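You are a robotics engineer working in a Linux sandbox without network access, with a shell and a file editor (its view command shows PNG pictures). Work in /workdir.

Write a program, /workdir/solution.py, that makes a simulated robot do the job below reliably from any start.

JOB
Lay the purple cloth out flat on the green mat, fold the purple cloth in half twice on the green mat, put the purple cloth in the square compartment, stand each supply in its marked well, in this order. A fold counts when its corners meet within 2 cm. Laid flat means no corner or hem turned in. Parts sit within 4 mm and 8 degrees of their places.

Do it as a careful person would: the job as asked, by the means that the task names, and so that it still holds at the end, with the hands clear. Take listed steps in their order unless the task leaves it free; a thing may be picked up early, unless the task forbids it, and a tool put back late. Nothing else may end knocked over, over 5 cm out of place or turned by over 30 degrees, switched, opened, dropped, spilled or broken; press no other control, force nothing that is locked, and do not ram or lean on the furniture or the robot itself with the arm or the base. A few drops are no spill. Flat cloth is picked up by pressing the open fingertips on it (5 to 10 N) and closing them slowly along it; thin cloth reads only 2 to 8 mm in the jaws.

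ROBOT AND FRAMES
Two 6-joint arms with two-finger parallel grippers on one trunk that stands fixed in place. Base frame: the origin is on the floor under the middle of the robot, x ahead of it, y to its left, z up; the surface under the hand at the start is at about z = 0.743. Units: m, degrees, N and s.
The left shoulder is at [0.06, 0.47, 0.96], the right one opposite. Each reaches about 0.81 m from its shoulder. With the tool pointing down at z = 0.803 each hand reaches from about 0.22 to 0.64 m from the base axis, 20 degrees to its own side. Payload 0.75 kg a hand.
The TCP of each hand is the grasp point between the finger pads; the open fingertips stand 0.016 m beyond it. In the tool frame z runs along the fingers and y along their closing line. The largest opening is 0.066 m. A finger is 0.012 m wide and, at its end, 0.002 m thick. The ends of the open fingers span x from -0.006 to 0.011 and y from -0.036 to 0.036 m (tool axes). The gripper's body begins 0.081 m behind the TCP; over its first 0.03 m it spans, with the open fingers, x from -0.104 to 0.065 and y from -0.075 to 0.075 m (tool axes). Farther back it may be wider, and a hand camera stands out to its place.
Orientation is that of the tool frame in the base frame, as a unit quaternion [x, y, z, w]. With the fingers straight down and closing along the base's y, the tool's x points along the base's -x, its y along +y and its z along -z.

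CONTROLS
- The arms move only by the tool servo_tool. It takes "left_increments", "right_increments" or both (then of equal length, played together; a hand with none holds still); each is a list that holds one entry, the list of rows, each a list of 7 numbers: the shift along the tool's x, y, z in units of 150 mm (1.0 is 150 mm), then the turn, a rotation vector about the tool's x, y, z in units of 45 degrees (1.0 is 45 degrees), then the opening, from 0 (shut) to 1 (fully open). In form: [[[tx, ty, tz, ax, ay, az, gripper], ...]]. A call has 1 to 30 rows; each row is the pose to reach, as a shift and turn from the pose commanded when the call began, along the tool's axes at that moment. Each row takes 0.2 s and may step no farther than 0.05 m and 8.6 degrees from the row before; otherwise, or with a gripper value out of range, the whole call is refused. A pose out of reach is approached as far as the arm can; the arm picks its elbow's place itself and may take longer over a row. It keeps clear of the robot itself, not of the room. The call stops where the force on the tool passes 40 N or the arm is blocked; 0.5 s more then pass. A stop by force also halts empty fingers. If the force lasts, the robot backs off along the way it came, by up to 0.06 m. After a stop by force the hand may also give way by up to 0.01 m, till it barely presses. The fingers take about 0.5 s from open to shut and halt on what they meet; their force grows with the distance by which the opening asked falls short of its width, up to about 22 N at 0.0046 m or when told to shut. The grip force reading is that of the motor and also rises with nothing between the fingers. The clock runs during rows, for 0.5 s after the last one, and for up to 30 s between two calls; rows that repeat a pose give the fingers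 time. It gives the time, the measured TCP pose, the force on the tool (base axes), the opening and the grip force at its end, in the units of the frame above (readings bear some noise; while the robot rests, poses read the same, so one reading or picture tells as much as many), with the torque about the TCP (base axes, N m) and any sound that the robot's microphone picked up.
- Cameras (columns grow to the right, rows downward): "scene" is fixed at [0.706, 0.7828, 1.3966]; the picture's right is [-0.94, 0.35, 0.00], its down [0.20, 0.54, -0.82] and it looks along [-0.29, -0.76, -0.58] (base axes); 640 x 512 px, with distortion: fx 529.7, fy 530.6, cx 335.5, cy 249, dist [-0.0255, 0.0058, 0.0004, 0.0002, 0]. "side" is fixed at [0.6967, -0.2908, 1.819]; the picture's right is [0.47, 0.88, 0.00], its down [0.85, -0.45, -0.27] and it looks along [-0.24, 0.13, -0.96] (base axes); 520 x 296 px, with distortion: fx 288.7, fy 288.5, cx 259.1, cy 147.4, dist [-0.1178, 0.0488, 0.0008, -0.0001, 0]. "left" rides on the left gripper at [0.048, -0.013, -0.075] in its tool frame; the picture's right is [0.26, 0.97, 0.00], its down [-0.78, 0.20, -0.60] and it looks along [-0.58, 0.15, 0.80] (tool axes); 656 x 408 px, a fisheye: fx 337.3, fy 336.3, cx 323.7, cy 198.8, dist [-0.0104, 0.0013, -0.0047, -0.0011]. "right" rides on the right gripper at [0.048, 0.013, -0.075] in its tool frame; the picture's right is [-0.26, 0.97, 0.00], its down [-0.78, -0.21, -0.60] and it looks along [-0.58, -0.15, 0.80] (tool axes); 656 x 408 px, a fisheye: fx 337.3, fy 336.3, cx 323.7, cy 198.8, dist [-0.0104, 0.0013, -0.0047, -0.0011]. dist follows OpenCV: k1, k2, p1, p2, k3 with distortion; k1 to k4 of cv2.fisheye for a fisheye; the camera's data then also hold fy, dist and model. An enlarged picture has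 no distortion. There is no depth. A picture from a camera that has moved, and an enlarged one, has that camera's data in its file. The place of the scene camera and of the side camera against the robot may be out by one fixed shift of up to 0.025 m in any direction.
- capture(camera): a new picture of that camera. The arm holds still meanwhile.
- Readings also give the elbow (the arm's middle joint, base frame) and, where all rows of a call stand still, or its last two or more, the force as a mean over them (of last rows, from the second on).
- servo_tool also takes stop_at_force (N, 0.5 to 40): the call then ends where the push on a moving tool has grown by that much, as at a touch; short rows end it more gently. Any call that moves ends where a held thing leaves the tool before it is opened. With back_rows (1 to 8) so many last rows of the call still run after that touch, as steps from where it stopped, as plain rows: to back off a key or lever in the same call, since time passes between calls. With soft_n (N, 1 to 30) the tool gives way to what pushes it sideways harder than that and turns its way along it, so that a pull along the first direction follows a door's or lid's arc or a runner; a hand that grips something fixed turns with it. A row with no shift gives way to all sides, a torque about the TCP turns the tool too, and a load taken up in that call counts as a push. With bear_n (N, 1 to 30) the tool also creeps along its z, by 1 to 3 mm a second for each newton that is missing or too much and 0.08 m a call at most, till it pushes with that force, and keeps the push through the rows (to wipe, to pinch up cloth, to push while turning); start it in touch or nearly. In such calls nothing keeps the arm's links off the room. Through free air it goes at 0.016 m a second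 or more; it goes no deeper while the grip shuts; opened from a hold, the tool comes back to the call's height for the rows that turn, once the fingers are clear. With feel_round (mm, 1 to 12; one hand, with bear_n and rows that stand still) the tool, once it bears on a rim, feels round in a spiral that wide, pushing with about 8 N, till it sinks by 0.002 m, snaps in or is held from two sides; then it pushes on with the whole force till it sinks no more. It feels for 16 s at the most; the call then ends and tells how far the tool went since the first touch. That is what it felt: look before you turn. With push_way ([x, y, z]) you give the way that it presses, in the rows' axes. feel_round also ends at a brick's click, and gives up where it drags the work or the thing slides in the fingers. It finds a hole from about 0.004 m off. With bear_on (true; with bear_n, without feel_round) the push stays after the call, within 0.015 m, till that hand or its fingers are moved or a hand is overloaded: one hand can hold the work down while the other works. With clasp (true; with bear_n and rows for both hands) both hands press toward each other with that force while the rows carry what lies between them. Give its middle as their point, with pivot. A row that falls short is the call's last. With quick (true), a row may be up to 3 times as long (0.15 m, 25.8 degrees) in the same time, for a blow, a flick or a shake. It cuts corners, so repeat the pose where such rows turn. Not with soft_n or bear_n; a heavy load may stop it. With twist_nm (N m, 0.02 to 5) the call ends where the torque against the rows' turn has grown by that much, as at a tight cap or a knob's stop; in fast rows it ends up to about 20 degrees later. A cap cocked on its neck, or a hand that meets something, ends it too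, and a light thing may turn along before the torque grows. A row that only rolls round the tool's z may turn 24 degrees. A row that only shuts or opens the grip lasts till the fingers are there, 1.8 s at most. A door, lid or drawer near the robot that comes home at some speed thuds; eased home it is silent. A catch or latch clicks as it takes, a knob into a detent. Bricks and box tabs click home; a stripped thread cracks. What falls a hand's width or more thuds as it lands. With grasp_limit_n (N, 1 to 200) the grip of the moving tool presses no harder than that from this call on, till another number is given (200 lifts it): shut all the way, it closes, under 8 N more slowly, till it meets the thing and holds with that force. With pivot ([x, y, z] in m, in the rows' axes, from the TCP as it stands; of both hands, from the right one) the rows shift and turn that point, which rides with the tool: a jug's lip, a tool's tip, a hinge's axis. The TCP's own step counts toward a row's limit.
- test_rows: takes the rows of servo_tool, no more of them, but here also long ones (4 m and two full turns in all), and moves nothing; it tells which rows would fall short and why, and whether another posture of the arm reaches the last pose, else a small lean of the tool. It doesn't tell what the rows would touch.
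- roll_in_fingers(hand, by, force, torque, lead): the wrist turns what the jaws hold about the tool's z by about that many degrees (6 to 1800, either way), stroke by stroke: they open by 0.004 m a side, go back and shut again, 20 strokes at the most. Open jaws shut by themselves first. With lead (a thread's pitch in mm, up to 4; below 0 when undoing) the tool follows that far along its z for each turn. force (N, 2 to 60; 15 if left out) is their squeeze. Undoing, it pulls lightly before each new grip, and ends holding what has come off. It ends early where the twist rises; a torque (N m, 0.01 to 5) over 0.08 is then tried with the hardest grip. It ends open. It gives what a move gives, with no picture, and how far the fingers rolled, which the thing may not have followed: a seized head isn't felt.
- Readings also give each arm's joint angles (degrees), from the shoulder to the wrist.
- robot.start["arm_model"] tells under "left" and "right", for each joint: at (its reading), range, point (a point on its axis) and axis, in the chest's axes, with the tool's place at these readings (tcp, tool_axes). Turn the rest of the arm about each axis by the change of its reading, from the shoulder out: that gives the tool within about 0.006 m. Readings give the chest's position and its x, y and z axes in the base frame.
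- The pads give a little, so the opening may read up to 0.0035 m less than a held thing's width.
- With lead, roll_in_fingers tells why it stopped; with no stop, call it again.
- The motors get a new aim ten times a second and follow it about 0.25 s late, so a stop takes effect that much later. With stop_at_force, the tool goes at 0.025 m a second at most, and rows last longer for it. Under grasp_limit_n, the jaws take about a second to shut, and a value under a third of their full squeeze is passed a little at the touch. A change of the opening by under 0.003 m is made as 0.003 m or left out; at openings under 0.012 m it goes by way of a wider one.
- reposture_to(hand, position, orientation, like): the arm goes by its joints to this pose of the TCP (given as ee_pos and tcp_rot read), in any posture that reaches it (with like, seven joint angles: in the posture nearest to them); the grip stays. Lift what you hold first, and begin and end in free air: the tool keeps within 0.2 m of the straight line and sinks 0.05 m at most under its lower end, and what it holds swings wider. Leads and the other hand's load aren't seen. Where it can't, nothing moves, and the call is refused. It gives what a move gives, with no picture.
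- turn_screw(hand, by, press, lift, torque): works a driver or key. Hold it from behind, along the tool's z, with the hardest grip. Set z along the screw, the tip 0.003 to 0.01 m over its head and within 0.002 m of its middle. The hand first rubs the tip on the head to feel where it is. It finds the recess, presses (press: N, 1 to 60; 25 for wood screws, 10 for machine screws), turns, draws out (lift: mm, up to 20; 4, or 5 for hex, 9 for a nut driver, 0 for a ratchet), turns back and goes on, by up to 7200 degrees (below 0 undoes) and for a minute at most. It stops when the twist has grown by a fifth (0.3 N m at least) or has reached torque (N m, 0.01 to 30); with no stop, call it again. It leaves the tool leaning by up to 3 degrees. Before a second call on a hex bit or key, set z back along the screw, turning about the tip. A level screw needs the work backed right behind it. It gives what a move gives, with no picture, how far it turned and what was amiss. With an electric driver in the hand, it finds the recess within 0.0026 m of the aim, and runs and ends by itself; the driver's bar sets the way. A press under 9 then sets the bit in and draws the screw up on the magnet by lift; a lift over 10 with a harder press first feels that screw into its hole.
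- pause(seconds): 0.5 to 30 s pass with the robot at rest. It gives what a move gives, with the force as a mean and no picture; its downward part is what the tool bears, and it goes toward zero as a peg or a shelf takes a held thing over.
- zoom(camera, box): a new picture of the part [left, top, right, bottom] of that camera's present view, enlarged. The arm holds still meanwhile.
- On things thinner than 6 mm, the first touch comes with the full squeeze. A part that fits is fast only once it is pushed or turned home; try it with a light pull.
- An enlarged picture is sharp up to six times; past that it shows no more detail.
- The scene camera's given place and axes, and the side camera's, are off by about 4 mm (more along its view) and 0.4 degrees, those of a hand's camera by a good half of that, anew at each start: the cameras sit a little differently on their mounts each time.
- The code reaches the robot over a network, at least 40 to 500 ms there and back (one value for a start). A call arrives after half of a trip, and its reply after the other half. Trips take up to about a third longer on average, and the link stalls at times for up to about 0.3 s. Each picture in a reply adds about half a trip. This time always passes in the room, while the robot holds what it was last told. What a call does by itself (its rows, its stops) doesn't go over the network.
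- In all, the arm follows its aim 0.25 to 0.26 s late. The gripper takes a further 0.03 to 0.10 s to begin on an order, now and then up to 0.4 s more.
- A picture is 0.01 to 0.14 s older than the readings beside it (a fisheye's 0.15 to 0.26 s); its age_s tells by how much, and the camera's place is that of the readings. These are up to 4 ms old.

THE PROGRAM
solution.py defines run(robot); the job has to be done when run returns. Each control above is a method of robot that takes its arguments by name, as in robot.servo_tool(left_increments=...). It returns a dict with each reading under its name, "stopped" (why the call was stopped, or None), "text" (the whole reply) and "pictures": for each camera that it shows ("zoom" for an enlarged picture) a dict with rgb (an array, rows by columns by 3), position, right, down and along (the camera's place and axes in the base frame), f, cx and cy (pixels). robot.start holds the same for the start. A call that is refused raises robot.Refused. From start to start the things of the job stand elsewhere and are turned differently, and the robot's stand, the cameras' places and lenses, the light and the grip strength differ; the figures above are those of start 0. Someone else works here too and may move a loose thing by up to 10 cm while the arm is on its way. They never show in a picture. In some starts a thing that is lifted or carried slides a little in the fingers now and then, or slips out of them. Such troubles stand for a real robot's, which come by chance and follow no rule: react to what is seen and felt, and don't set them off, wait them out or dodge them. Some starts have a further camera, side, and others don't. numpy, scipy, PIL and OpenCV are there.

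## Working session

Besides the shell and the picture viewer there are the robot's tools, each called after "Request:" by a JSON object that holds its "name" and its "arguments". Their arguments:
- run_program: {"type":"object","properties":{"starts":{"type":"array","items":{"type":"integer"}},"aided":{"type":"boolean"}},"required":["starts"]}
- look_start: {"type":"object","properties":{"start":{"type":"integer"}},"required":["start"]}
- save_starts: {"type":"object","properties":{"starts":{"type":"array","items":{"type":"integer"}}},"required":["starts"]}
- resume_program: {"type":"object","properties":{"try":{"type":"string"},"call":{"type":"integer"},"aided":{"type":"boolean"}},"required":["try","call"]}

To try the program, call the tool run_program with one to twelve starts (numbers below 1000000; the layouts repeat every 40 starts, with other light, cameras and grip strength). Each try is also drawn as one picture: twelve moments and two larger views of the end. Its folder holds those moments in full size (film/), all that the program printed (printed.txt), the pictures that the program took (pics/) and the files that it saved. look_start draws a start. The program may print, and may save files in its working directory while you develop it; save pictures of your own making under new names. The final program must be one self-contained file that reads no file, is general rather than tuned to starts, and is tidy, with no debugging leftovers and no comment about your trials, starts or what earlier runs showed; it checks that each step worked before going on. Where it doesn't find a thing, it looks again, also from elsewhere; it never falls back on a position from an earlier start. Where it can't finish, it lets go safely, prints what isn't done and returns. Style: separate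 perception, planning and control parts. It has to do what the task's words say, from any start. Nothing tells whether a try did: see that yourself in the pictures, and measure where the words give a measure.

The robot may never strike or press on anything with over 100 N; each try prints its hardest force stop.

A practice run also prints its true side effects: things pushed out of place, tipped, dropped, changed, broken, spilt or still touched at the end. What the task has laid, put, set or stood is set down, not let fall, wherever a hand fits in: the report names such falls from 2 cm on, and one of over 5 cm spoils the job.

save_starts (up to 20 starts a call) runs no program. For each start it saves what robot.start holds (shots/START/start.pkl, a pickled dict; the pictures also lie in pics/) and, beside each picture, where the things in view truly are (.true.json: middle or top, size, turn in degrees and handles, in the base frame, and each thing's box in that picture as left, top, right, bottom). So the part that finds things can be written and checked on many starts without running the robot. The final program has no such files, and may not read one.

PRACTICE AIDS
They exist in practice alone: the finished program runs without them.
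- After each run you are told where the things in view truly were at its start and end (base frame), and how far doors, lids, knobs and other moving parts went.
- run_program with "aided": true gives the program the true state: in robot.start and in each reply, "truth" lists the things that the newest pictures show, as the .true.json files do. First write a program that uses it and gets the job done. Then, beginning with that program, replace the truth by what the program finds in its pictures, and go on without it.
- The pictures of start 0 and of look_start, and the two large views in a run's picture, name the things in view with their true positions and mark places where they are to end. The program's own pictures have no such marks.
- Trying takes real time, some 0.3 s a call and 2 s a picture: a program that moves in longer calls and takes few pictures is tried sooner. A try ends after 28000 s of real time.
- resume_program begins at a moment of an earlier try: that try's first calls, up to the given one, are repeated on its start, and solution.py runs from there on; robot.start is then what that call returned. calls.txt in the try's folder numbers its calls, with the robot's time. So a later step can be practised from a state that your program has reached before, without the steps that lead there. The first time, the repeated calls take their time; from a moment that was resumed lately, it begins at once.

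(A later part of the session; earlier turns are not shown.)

View /workdir/pics/m.png

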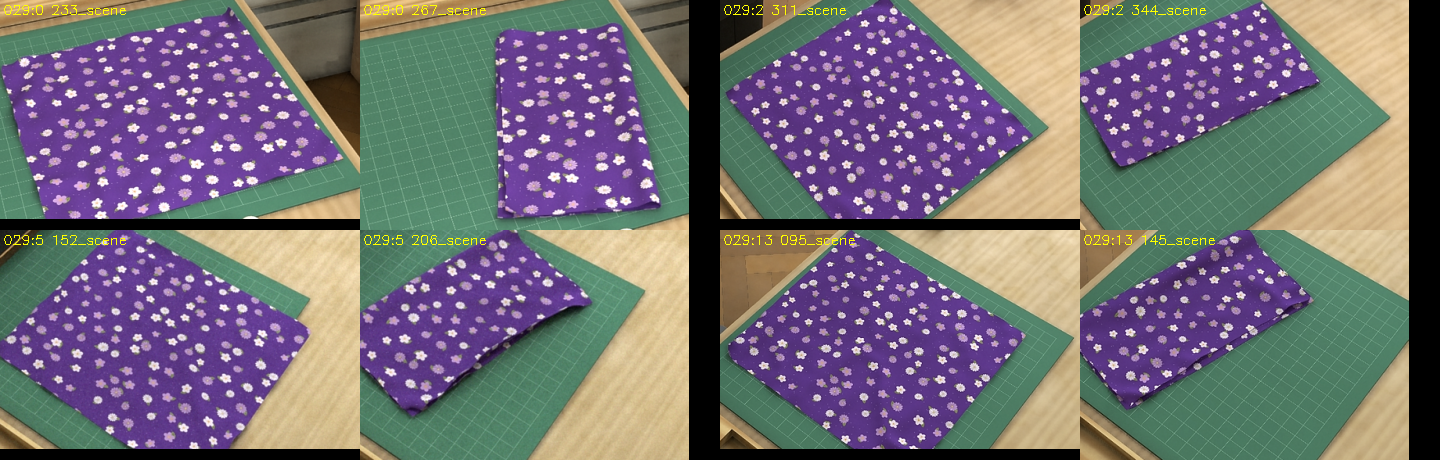

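```bash
cd /workdir/dev; ls; wc -l src/*; cat build.sh; cat harness.py
```

```text
build.sh
common.py
dry.py
e21.py
fz.py
harness.py
lg.sh
lib.py
off.py
old
res.sh
seq2.py
src
tr.py
vm.py
   145 src/10_geometry.py
   252 src/20_view.py
   141 src/30_cloth_view.py
   217 src/35_supply_view.py
   167 src/40_arm.py
   237 src/50_cloth_plan.py
    80 src/55_supply_plan.py
   254 src/60_rig.py
    60 src/70_calibrate.py
   251 src/75_cloth_moves.py
   136 src/77_cloth_steps.py
   212 src/80_supply_moves.py
  2152 total
#!/bin/bash
# build.sh [experiment.py] : development build with harness;  build.sh final : plain program
cd /workdir/dev
python3 - "$@" <<'P'
import sys,glob
s="\n\n\n".join(open(f).read().strip("\n") for f in sorted(glob.glob('src/*.py')))+"\n"
open('lib.py','w').write(s+"\ndef say(*a): print(*a)\ndef report(*a): pass\n")
if sys.argv[1:]==['final']:
    s="".join(l for l in s.splitlines(True) if not l.rstrip().endswith('#D'))
else:
    s+=open('harness.py').read()+"".join(open(f).read() for f in sys.argv[1:])
compile(s,'solution.py','exec'); open('../solution.py','w').write(s)
P


# ---------------- development harness (not part of the final program)
import os, pickle, time, traceback
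np.set_printoptions(suppress=True, precision=4, linewidth=200)
_T0 = time.time()
def say(*a):
    with open("log.txt", "a") as f: print("[#%d %.0fs r%.0f]" % (SPY.n, SPY.time, time.time() - _T0), *a, file=f)
class Spy:
    def __init__(self, robot):
        self.robot = robot; self.start = dict(robot.start); self.Refused = robot.Refused; self.n = 0; self.time = 0; self.truth = {}; self.entries = []; self.mat = None
        self.note("start", {}, robot.start)
    def note(self, name, kw, r):
        for t in r.get("truth", []): self.truth[t["name"]] = t
        self.time = r.get("time", self.time)
        self.entries.append((self.n, name, kw, {k: v for k, v in r.items() if k != "pictures"}))
    def __getattr__(self, name):
        def call(**kw):
            if time.time() - _T0 > globals().get("DEADLINE", 2400): raise TimeoutError("practice time limit")
            r = getattr(self.robot, name)(**kw); self.n += 1; self.note(name, kw, r)
            extra = [l for l in r["text"].split("\n") if l and not l.startswith(("time", "left_", "right_", "chest", "stops so", "taken")) and "joints allow" not in l and " times;" not in l]
            if extra: say("REPLY", name, extra)
            return r
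        return call
_develop = Rig.develop
def _keep(self, camera, picture):
    view = _develop(self, camera, picture)
    if not any(picture is p for p in self.robot.start["pictures"].values()):
        os.makedirs("v", exist_ok=True); view.tag = "%03d_%s" % (SPY.n, camera)
        pickle.dump(dict(picture=picture, pose=view.pose, gain=self.gain[camera], truth=dict(SPY.truth), frame=self.frame, mat=getattr(SPY, "mat", None), tips={h: self.tips(h) for h in HANDS}, gap={h: self.gap(h) for h in HANDS}), open("v/%s.pkl" % view.tag, "wb"))
    return view
Rig.develop = _keep
def start_number():
    import re; return int(re.findall(r"start(\d+)", os.getcwd())[-1])
def checkpoint(rig, name, **extra):
    d = {k: v for k, v in rig.__dict__.items() if k not in ("robot", "arms", "state")}
    pickle.dump(dict(rig=d, arms={h: a.__dict__ for h, a in rig.arms.items()}, state={k: v for k, v in rig.state.items() if k != "pictures"}, start=SPY.start, n=SPY.n, mat=SPY.mat, truth=SPY.truth, extra=extra), open("ck_%s.pkl" % name, "wb"))
    say("CHECKPOINT", name)
def restore(path):
    c = pickle.load(open(path, "rb")); SPY.start = c["start"]; SPY.n = c["n"]; SPY.mat = c["mat"]; SPY.truth = {**c["truth"], **SPY.truth}
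    rig = Rig(SPY); rig.__dict__.update(c["rig"]); rig.state = c["state"]
    for h in HANDS: rig.arms[h].__dict__.update(c["arms"][h])
    return rig, c["mat"], c["extra"]
def true(points):
    return np.array(points) - np.array(SPY.truth["green mat"]["top"]) + SPY.mat
def true_corners():
    return true(SPY.truth["purple cloth"]["own_corners"])
def report(tag):
    if "purple cloth" in SPY.truth: say(tag, "open", SPY.truth["purple cloth"]["lies_open"], "corners(mm, mat)", ((true_corners() - SPY.mat) * 1000).round().astype(int).tolist())
_main = globals().get("run")
def run(robot):
    global SPY
    SPY = Spy(robot)
    try: (globals().get("experiment") or _main)(SPY)
    except Exception: say(traceback.format_exc()); print(traceback.format_exc().strip().split("\n")[-1][:200])
    finally: say("END"); pickle.dump(SPY.entries, open("log.pkl", "wb"))
def err(rig, goals):
    return {h[0]: ((rig.place(h) - t[:3, 3]) * 1000).round(1).tolist() for h, t in goals.items()}
_sil = Silhouette.__init__
def _sil_keep(self, views, *a, **k):
    _sil(self, views, *a, **k); self.views = views
Silhouette.__init__ = _sil_keep
def draw(shape, hold, name, marks=()):
    g = Grid(shape.grid.xy.mean((0, 1)), min(0.25, shape.grid.xy.shape[0] * shape.grid.step / 2), 0.001); v = max(shape.views, key=lambda v: -v.pose[2, 2])
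    im = np.ascontiguousarray(np.clip(v.from_above(v.rgb, at_height(g.xy, MAT_Z + 0.002)) * 1.2, 0, 255).astype(np.uint8)[..., ::-1])
    P = lambda p: tuple(int(round(x)) for x in g.cell(p))
    if shape.found:
        for p in shape.outline[::2]: cv2.circle(im, P(p), 0, (255, 255, 255))
    for h, t in hold.items(): cv2.line(im, P(t[:3, 3] - t[:3, 1] * 0.016), P(t[:3, 3] + t[:3, 1] * 0.016), (0, 255, 255) if h == "left" else (255, 255, 0), 3)
    for p in marks: cv2.drawMarker(im, P(p), (0, 255, 0), 0, 8)
    if "purple cloth" in SPY.truth:
        for k, c in enumerate(true_corners()): cv2.circle(im, P(c), 4, (0, 0, 255) if k % 2 else (0, 160, 255), 2)
    cv2.imwrite("d_%03d_%s.png" % (SPY.n, name), im)
def snapshot(rig, mat, name):
    report(name)
    v = rig.look_at("scene", np.vstack([at_height(box_corners(mat, 0.2), MAT_Z), [rig.place(h) for h in HANDS]]))
    cv2.imwrite("d_%03d_%s.png" % (SPY.n, name), np.clip(v.rgb[..., ::-1] * 1.2, 0, 255).astype(np.uint8))
def resume():
    import glob
    for f in sorted(glob.glob("/workdir/runs/*/log.pkl"), reverse=True):
        cks = glob.glob(f[:-7] + "ck_*.pkl")
        if not cks or "start%d/" % start_number() not in f and "start%d_" % start_number() not in f: continue
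        for n, _, _, r in pickle.load(open(f, "rb")):
            if "left_ee_pos" in r and abs(r["time"] - SPY.start["time"]) < 2.0 and length(np.array(r["left_ee_pos"]) - SPY.start["left_ee_pos"]) < 0.002:
                say("RESUME", f); now = SPY.start; rig, mat, _ = restore(cks[0]); rig.state = now; SPY.n = 0
                for h in HANDS: rig.opening[h] = float(np.clip(now[h + "_opening"], 0, 0.066)); rig.reposture(h, parking_pose(rig, h))
                checkpoint(rig, "resumed"); return rig, mat
    raise Exception("no checkpoint for %s in %s" % (SPY.start["time"], os.getcwd()))
def keep(view, name):
    cv2.imwrite("d_%03d_%s.png" % (SPY.n, name), np.clip(view.rgb[..., ::-1] * 1.3, 0, 255).astype(np.uint8))
def closeup(rig, p, name, half=0.05, camera="scene"):
    keep(rig.look_at(camera, np.asarray(p) + np.array(list(itertools.product((-half, half), repeat=3)))), name)
def mm(v): return (np.asarray(v) * 1000).round().astype(int).tolist()
```

```bash
cd /workdir/dev; cat common.py e21.py
```

```text
TN = dict(zip(SUPPLIES, ("small glue pot", "blue pin tube", "red ribbon roll", "gold thread bobbin", "small foam ball")))
VARIANT = {}
def true_centre(s): return true(SPY.truth[TN[s]]["centre"]) if TN[s] in SPY.truth else np.zeros(3)
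def true_tilt(s): return SPY.truth.get(TN[s], {}).get("tilt")
def true_case():
    t = SPY.truth.get("square compartment", dict(top=[0, 0, 0], yaw=0)); yaw = t["yaw"]; yaw = wrap(yaw, 90.0)
    return pose(at_height(true(t["top"]), RIM_Z), turn(UP * math.radians(yaw))) @ pose([-0.153, 0, 0])
def case_error(case): return mm((case - true_case())[:2, 3]) + [round(bearing(case[:3, 0]) - bearing(true_case()[:3, 0]), 1)]
def seat_error(s): return mm(true_centre(s) - well_of(true_case(), s) - UP * (s.height / 2 - WELL_DEPTH))
def spread_of(cs): return mm(length(cs[:, None] - cs).max())
def between(rig, h, name):
    v = rig.look(h); cv2.imwrite("d_%03d_%s.png" % (SPY.n, name), np.clip(v.rgb[:240, 170:490, ::-1] * 1.3, 0, 255).astype(np.uint8)); return v
def nipped(rig, nips):
    if max(n.layers for n in nips.values()) > 1: between(rig, "right", "nip%d" % nips["right"].layers)
    say("RES nipped", [(h[0], round(rig.gap(h) * 1000, 1), mm(n.bite), round(tilt_of(n.tips[:3, 2]))) + ((mm((true_corners()[length(true_corners() - rig.place(h)).argsort()[:2]] - rig.place(h)) @ np.array([np.cross(n.way, UP), n.way, UP]).T),) if n.layers == 2 and h == "right" else ()) for h, n in nips.items()])
def stacked(rig, tag, way, held=False):
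    rig.robot.capture(camera=rig.fixed[-1]); cs = true_corners(); A = np.array([way, np.cross(UP, way), UP]).T
    if spread_of(cs) > 200:
        p = min(([(0, 1), (2, 3)], [(0, 3), (1, 2)]), key=lambda p: sum(length(cs[a] - cs[b]) for a, b in p)); top = VARIANT["near"]
        say("RES", tag[:8], [mm(np.append(((cs[a] - cs[b]) * (1 if a in top else -1) @ A)[:2], (cs[[a, b] if a in top else [b, a], 2] - MAT_Z))) for a, b in sorted(p, key=lambda k: -cs[k[0], 1])])
    else: say("RES", tag[:8], spread_of(cs), mm((cs[VARIANT["order"]] - at_height(cs.mean(0), MAT_Z)) @ A))
def note_flat():
    cs = true_corners(); d = cs - cs.mean(0); k = lambda sx, sy: int((d[:, 0] * sx + d[:, 1] * sy).argmax())
    VARIANT["near"] = (k(-1, 1), k(-1, -1)); VARIANT["order"] = [k(1, 1), k(-1, 1), k(-1, -1), k(1, -1)]
def both_layers(rig, hold, nips): return np.sort(true_corners()[:, 2])[2] - rig.place("right")[2] > -0.006
DEADLINE = 3300
def experiment(robot):
    n = start_number(); VARIANT.update(curl_inset=0.02, bite=(0.026, 0.036)[n % 2], aside=(0.0, 0.03)[n // 2 % 2], lean=(0.0, 18.0)[n // 4 % 2])
    rig = Rig(robot); park(rig); SPY.mat = mat = locate_mat(rig); calibrate_arms(rig, mat); park(rig); checkpoint(rig, "cal"); say("RES", VARIANT)
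    for bite in (0.022, 0.03, 0.038, 0.03):
        if fetch_heap(rig, mat, bite): break
    for attempt in range(2):
        try:
            shape = lay_flat(rig, mat); note_flat(); checkpoint(rig, "flat")
            shape = first_fold(rig, shape, mat); draw(shape, {}, "F1"); checkpoint(rig, "F1"); say("RES fold1", mm(shape.sides()))
            shape = second_fold(rig, shape, mat); draw(shape, {}, "F2"); checkpoint(rig, "F2"); say("RES fold2", mm(shape.sides()))
            shape = stow_cloth(rig, shape, mat); draw(shape, {}, "box"); stacked(rig, "boxed", heading(-90.0)); checkpoint(rig, "box")
            break
        except Setback as why:
            say("RES SETBACK", why); retreat(rig, mat)
    else: return
    case, waiting, stances = survey_case(rig, mat), list(SUPPLIES), {}
    for _ in range(8):
        if not waiting: break
        stances = stances or survey_supplies(rig, mat, waiting)
        if not stances: break
        supply = min(stances, key=lambda s: length(stances[s].centre - handover_place(mat))); stance = stances.pop(supply)
        try: case = stow_supply(rig, supply, stance, stances, case, waiting, mat); waiting.remove(supply)
        except Setback as why:
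            say("RES SETBACK", why); retreat(rig, mat); stances = {}
    say("RES END", [s.name for s in waiting])
```

```bash
cd /workdir/dev/src; cat 10_geometry.py 20_view.py
```

```text
import collections
import itertools
import math
import re

import cv2
import numpy as np
from scipy import ndimage
from scipy.spatial.transform import Rotation

# ======================================================================================
# Geometry
# ======================================================================================

HANDS = ("left", "right")
SIDE = {"left": 1.0, "right": -1.0}
UP = np.array([0.0, 0.0, 1.0])

MAT_Z = 0.743
TABLE_Z = MAT_Z - 0.003
MAT_HALF = np.array([0.20, 0.22])
MAT_CELL = 0.02


class Setback(Exception):
    """A step cannot be completed."""


def unit(v):
    v = np.asarray(v, float)
    return v / (np.linalg.norm(v, axis=-1, keepdims=True) + 1e-12)


def length(v):
    return np.linalg.norm(v, axis=-1)


def at_height(xy, z):
    xy = np.asarray(xy, float)[..., :2]
    return np.concatenate([xy, np.full(xy.shape[:-1] + (1,), z)], -1)


def heading(degrees):
    a = np.radians(degrees)
    return np.stack([np.cos(a), np.sin(a), np.zeros_like(a)], -1)


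def bearing(v):
    return math.degrees(math.atan2(v[1], v[0]))


def wrap(degrees, period=360.0):
    return (degrees + period / 2) % period - period / 2


def across(v):
    """Plane vectors turned a quarter turn anticlockwise."""
    return np.stack([-v[..., 1], v[..., 0]], -1)


def turn(vector):
    return Rotation.from_rotvec(vector).as_matrix()


def turn_vector(matrix):
    return Rotation.from_matrix(matrix).as_rotvec()


def pose(position, axes=None):
    t = np.eye(4)
    t[:3, 3] = position
    if axes is not None:
        t[:3, :3] = axes
    return t


def carry(t, points):
    return np.asarray(points) @ t[:3, :3].T + t[:3, 3]


def shifted(t, shift):
    return pose(t[:3, 3] + shift, t[:3, :3])


def nudge(twist, pivot):
    """The motion that turns by twist[3:] about the pivot and shifts by twist[:3]."""
    r = turn(twist[3:])
    return pose(pivot + twist[:3] - r @ pivot, r)


def twist_between(start, end):
    return np.concatenate([end[:3, 3] - start[:3, 3], turn_vector(end[:3, :3] @ start[:3, :3].T)])


def tool_axes(yaw=0.0, tilt=0.0, toward=None):
    """Fingers down, the camera facing `yaw`, the tips then swung by `tilt` toward a bearing."""
    down = turn(UP * math.radians(yaw)) @ np.diag([-1.0, 1.0, -1.0])
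    way = heading(yaw if toward is None else toward)
    return turn(np.cross(way, UP) * math.radians(tilt)) @ down


def swung(tips, toward, degrees):
    """The pose turned about its fingertips so that they point more toward a bearing."""
    return pose(tips[:3, 3], turn(np.cross(heading(toward), UP) * math.radians(degrees)) @ tips[:3, :3])


def tilt_of(axis):
    """The angle between a unit vector and the vertical, in degrees."""
    return math.degrees(math.acos(min(abs(axis[2]), 1.0)))


def yaw_and_lean(axes):
    """Inverse of tool_axes: the yaw, and the tilt as a level vector in degrees."""
    fingers = axes[:, 2]
    tilt = math.atan2(length(fingers[:2]), -fingers[2])
    way = unit(at_height(fingers, 0.0))
    down = turn(-np.cross(way, UP) * tilt) @ axes
    return bearing(-down[:, 0]), way * math.degrees(tilt)


def box_corners(centre, half):
    return np.asarray(centre)[:2] + np.array([[-1, -1], [1, -1], [1, 1], [-1, 1]]) * half


def robust_fit(residuals, prior, scales, start=None):
    """Gauss-Newton with Cauchy weights and a zero-mean prior (an information matrix).

    Returns the estimate, the information that the data gave, and the residuals.
    """
    x = np.zeros(len(prior)) if start is None else np.array(start, float)
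    information = np.zeros_like(prior)
    for scale in scales:
        r = residuals(x)
        slope = np.stack([(residuals(x + e * 1e-6) - r) / 1e-6 for e in np.eye(len(x))], 1)
        step = np.zeros_like(x)
        for _ in range(6):
            weighted = slope.T / (1 + ((r + slope @ step) / scale) ** 2)
            information = weighted @ slope
            step = -np.linalg.solve(information + prior, weighted @ r + prior @ x)
        x = x + step
    return x, information, residuals(x)


def twist_prior(shift, degrees):
    return np.diag(np.repeat([shift, math.radians(degrees)], 3) ** -2.0)
# ======================================================================================
# Perception: pictures
# ======================================================================================

MAT_COLOUR = np.array([69.0, 110.0, 88.0])


def blur(image, sigma):
    return cv2.GaussianBlur(np.asarray(image, np.float32), (0, 0), sigma)


def disc(radius):
    size = 2 * max(int(round(radius)), 1) + 1
    return cv2.getStructuringElement(cv2.MORPH_ELLIPSE, (size, size))


def morph(mask, operation, radius):
    return cv2.morphologyEx(mask.astype(np.uint8), operation, disc(radius)) > 0


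def outlines(mask):
    found = cv2.findContours(mask.astype(np.uint8), cv2.RETR_EXTERNAL, cv2.CHAIN_APPROX_NONE)[0]
    return [c[:, 0].astype(float) for c in sorted(found, key=cv2.contourArea, reverse=True)]


def sample(image, pixels, outside=None):
    """Bilinear values of a one-channel image; beyond its border `outside`, or the nearest value."""
    return ndimage.map_coordinates(np.asarray(image, np.float32), [pixels[..., 1], pixels[..., 0]], order=1,
                                   mode="nearest" if outside is None else "constant", cval=outside or 0.0)


def snap(image, pixels, normals, reach):
    """Slide pixels along their normals to where the image rises, or its colour changes, most; and by how much."""
    steps = np.arange(-reach - 1, reach + 1.01, 0.25)
    places = pixels[:, None] + steps[None, :, None] * normals[:, None]
    rises = [4 * ndimage.gaussian_filter1d(sample(channel, places), 3, axis=1, order=1, mode="nearest")
             for channel in np.atleast_3d(image).transpose(2, 0, 1)]
    rise = rises[0] if len(rises) == 1 else np.linalg.norm(rises, axis=0)
    best = rise[:, 4:-4].argmax(1) + 4
    before, peak, after = (rise[np.arange(len(best)), best + k] for k in (-1, 0, 1))
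    fine = np.clip((after - before) / np.maximum(4 * peak - 2 * before - 2 * after, 1e-9), -1, 1)
    return pixels + normals * (steps[best] + 0.25 * fine)[:, None], peak


class View:
    """A picture with its lens and the camera's pose in the table frame, as given and as corrected."""

    def __init__(self, picture, frame):
        self.rgb = np.asarray(picture["rgb"], np.float32)
        self.size = np.array(self.rgb.shape[1::-1])
        u, _, vt = np.linalg.svd(np.column_stack([picture["right"], picture["down"], picture["along"]]))
        self.nominal = frame @ pose(picture["position"], u @ vt)
        self.pose = self.nominal
        self.focal = np.array([picture["f"], picture.get("fy", picture["f"])], float)
        self.centre = np.array([picture["cx"], picture["cy"]], float)
        self.fisheye = picture.get("model") == "fisheye"
        self.dist = np.asarray(picture.get("dist", np.zeros(5)), float)

    @property
    def eye(self):
        return self.pose[:3, 3]

    def project(self, points):
        c = (np.asarray(points, float) - self.eye) @ self.pose[:3, :3]
        if self.fisheye:
            r = length(c[..., :2]) + 1e-12
            angle = np.arctan2(r, c[..., 2])
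            bend = np.polyval([*self.dist[::-1], 1.0], np.minimum(angle, 1.35) ** 2)
            xy = c[..., :2] * (angle * bend / r)[..., None]
        else:
            x, y = (c[..., k] / np.maximum(c[..., 2], 1e-3) for k in (0, 1))
            k1, k2, p1, p2, k3 = self.dist
            s = np.minimum(x * x + y * y, 2.0)
            bend = np.polyval([k3, k2, k1, 1.0], s)
            xy = np.stack([x * bend + 2 * p1 * x * y + p2 * (s + 2 * x * x),
                           y * bend + 2 * p2 * x * y + p1 * (s + 2 * y * y)], -1)
        return xy * self.focal + self.centre

    def rays(self, pixels):
        pixels = np.asarray(pixels, float)
        if pixels.size == 0:
            return np.zeros((0, 3))
        lens = np.diag([*self.focal, 1.0])
        lens[:2, 2] = self.centre
        straighten = cv2.fisheye.undistortPoints if self.fisheye else cv2.undistortPoints
        xy = straighten(pixels.reshape(-1, 1, 2).copy(), lens, self.dist).reshape(pixels.shape)
        return unit(at_height(xy, 1.0)) @ self.pose[:3, :3].T

    def on_plane(self, pixels, z):
        return meet_plane(self.eye, self.rays(pixels), z)

    def shows(self, pixels, margin=2):
        return np.all((pixels >= margin) & (pixels <= self.size - 1 - margin), -1)

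    def pixel_size(self, point):
        return length(np.asarray(point) - self.eye) / self.focal[0]

    def from_above(self, image, points, outside=0):
        """The image's values at a grid of points in the room."""
        pixels = self.project(points).astype(np.float32)
        return cv2.remap(np.asarray(image, np.float32), pixels[..., 0], pixels[..., 1], cv2.INTER_LINEAR,
                         borderValue=outside)

    def tints(self, sigma=0.8):
        """Log ratios of red and of blue to green, and the brightest channel."""
        smooth = blur(self.rgb, sigma) + 3
        return np.log(smooth[..., 0] / smooth[..., 1]), np.log(smooth[..., 2] / smooth[..., 1]), smooth.max(-1)


def meet_plane(eye, rays, z):
    return eye + rays * ((z - eye[2]) / np.minimum(rays[..., 2], -0.02))[..., None]


class Grid:
    """A level raster over the table; its columns run along x and its rows along y."""

    def __init__(self, centre, half, step):
        self.low = np.asarray(centre, float)[:2] - half
        self.step = step
        count = np.broadcast_to(np.round(2 * np.asarray(half) / step).astype(int) + 1, 2)
        self.xy = self.place(np.stack(np.meshgrid(np.arange(count[0]), np.arange(count[1])), -1))

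    def place(self, cells):
        return self.low + np.asarray(cells) * self.step

    def cell(self, xy):
        return (np.asarray(xy)[..., :2] - self.low) / self.step


# ======================================================================================
# Perception: the mat and the fingers as calibration targets
# ======================================================================================

# The fingertips' middle in the tool frame, and the edges of a finger that its camera sees in outline.
TIP = np.array([0.0033, 0.0, 0.017])
FINGER_EDGES = np.array([[[0.0110, 0.0098, 0.0017], [0.0087, 0.0034, 0.0143]],
                         [[0.0068, 0.0000, 0.0170], [-0.0002, 0.0000, 0.0170]],
                         [[-0.0024, 0.0002, 0.0148], [-0.0060, 0.0012, 0.0043]]])


def mat_mask(view):
    red, blue, bright = view.tints()
    green = (red < -0.2) & (blue < -0.08) & (blue > red - 0.12)
    if green.any():
        green &= bright > 0.4 * np.percentile(bright[green], 70)
    return morph(morph(green, cv2.MORPH_OPEN, 1), cv2.MORPH_CLOSE, 2)


def colour_gain(view):
    """Channel gains that give the mat its usual colour, or None without enough mat in view."""
    inner = morph(mat_mask(view), cv2.MORPH_ERODE, 3)
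    return (MAT_COLOUR / np.median(view.rgb[inner], 0)).astype(np.float32) if inner.sum() > 1000 else None


def find_mat(view):
    """The mat's middle and yaw as this camera has them, or None."""
    grid = Grid([0.5, 0.0], np.array([0.45, 0.6]), 0.002)
    seen = view.from_above(mat_mask(view), at_height(grid.xy, MAT_Z)) > 0.5
    for outline in outlines(morph(seen, cv2.MORPH_OPEN, 3))[:1]:
        centre, size, yaw = cv2.minAreaRect(outline.astype(np.float32))
        if np.abs(np.sort(size) * grid.step - 2 * MAT_HALF).max() < 0.04:
            return at_height(grid.place(centre), MAT_Z), wrap(yaw, 90.0)
    return None


def mat_border(view, mask):
    """Pixels where the mat ends and the table begins."""
    pixels = np.vstack([np.zeros((0, 2))] + [c[::2] for c in outlines(mask) if len(c) > 40])
    down, right = np.gradient(blur(mask, 2))
    out = -unit(np.stack([sample(right, pixels), sample(down, pixels)], -1))
    red, blue, _ = view.tints()
    level = blur(view.rgb[..., 0], 0.6)
    beyond = pixels + 5 * out
    wood = ((sample(level, beyond) > 1.4 * sample(level, pixels - 4 * out))
            & (sample(red, beyond) > 0.03) & (sample(blue, beyond) < -0.18))
    return snap(level, pixels[wood], out[wood], 3)[0]


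def mat_lines(view, mask):
    """Pixels on the crests of the mat's grid lines."""
    level = np.log(view.rgb.sum(-1) + 10)
    dx, dy, xx, yy, xy = (ndimage.gaussian_filter(level, 1.2, order=o, truncate=6)
                          for o in ((0, 1), (1, 0), (0, 2), (2, 0), (1, 1)))
    bend = (xx + yy) / 2 - np.hypot((xx - yy) / 2, xy)
    angle = 0.5 * np.arctan2(-2 * xy, yy - xx)
    normal = np.stack([np.cos(angle), np.sin(angle)], -1)
    offset = -(dx * normal[..., 0] + dy * normal[..., 1]) / np.minimum(bend, -1e-9)
    crest = morph(mask, cv2.MORPH_ERODE, 6) & (np.abs(offset) < 0.55)
    if crest.any():
        crest &= bend < min(-0.008, 0.5 * np.percentile(bend[crest], 5))
    pixels = np.argwhere(crest)[:, ::-1] + normal[crest] * offset[crest][:, None]
    return pixels[::len(pixels) // 1000 + 1]


def sight_on_mat(view, mat, pivot, prior, use_grid=True):
    """The twist about `pivot` that makes the camera agree with the mat, and its information; or None."""
    mask = mat_mask(view)

    def hits(rays, twist):
        move = nudge(twist, pivot)
        return (meet_plane(carry(move, view.eye), rays @ move[:3, :3].T, MAT_Z) - mat)[:, :2]

    def usable(pixels, coarsest):
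        rays = view.rays(pixels)
        grain = (view.eye[2] - MAT_Z) / np.minimum(rays[:, 2], -0.02) ** 2 / view.focal[0]
        return rays[grain < coarsest], grain[grain < coarsest]

    border, border_grain = usable(mat_border(view, mask), 0.005)
    lines, line_grain = usable(mat_lines(view, mask), 0.0016)
    if len(border) < 40:
        return None

    def off_border(twist):
        return (np.abs(hits(border, twist)) - MAT_HALF).max(1) / border_grain

    def off_lines(twist):
        d = wrap(hits(lines, twist), MAT_CELL)
        return np.where(np.abs(d[:, 0]) < np.abs(d[:, 1]), d[:, 0], d[:, 1]) / line_grain

    def off_both(twist):
        return np.concatenate([0.5 * off_border(twist), off_lines(twist)])

    twist, information, _ = robust_fit(lambda t: 0.3 * off_border(t), prior, (12, 6, 3, 1, 0.5, 0.3))
    if use_grid and len(lines) > 150:
        fine, fine_information, _ = robust_fit(off_both, prior, (4, 2, 1, 0.7, 0.7), twist)
        if np.median(np.abs(off_lines(fine))) < 0.7 and np.percentile(np.abs(off_border(fine)), 85) < 2.5:
            return fine, fine_information
    return (twist, information * 0.1) if np.median(np.abs(off_border(twist))) < 1.0 else None


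def camera_seat(shots):
    """How far a hand's camera sits off its nominal place, from (view, tool pose, opening) shots."""
    along = np.linspace(0, 1, 8)[:, None]
    points = np.vstack([a + (b - a) * along for a, b in FINGER_EDGES])
    ways = np.repeat(unit(FINGER_EDGES[:, 1] - FINGER_EDGES[:, 0]), len(along), 0)
    seat = np.zeros(3)
    for reach in (20, 10, 5, 3):
        marks = []
        for (view, tool, opening), side in itertools.product(shots, (-1, 1)):
            mirror = np.array([1, side, 1])
            edge = (points + [0, opening / 2, 0]) * mirror
            pixels = view.project(carry(tool, edge - seat))
            normals = side * across(unit(view.project(carry(tool, edge - seat + 0.001 * ways * mirror)) - pixels))
            found, rise = snap(np.minimum(view.rgb[..., 1], 130), pixels, normals, reach)
            good = rise > 6
            marks.append((view, tool, edge[good], found[good], normals[good]))

        def misfit(shift):
            return np.concatenate([((v.project(carry(t, e - shift)) - q) * n).sum(1) for v, t, e, q, n in marks])

        seat = robust_fit(misfit, np.eye(3) / 0.003 ** 2, (reach / 3, reach / 6), seat)[0]
    return seat
```

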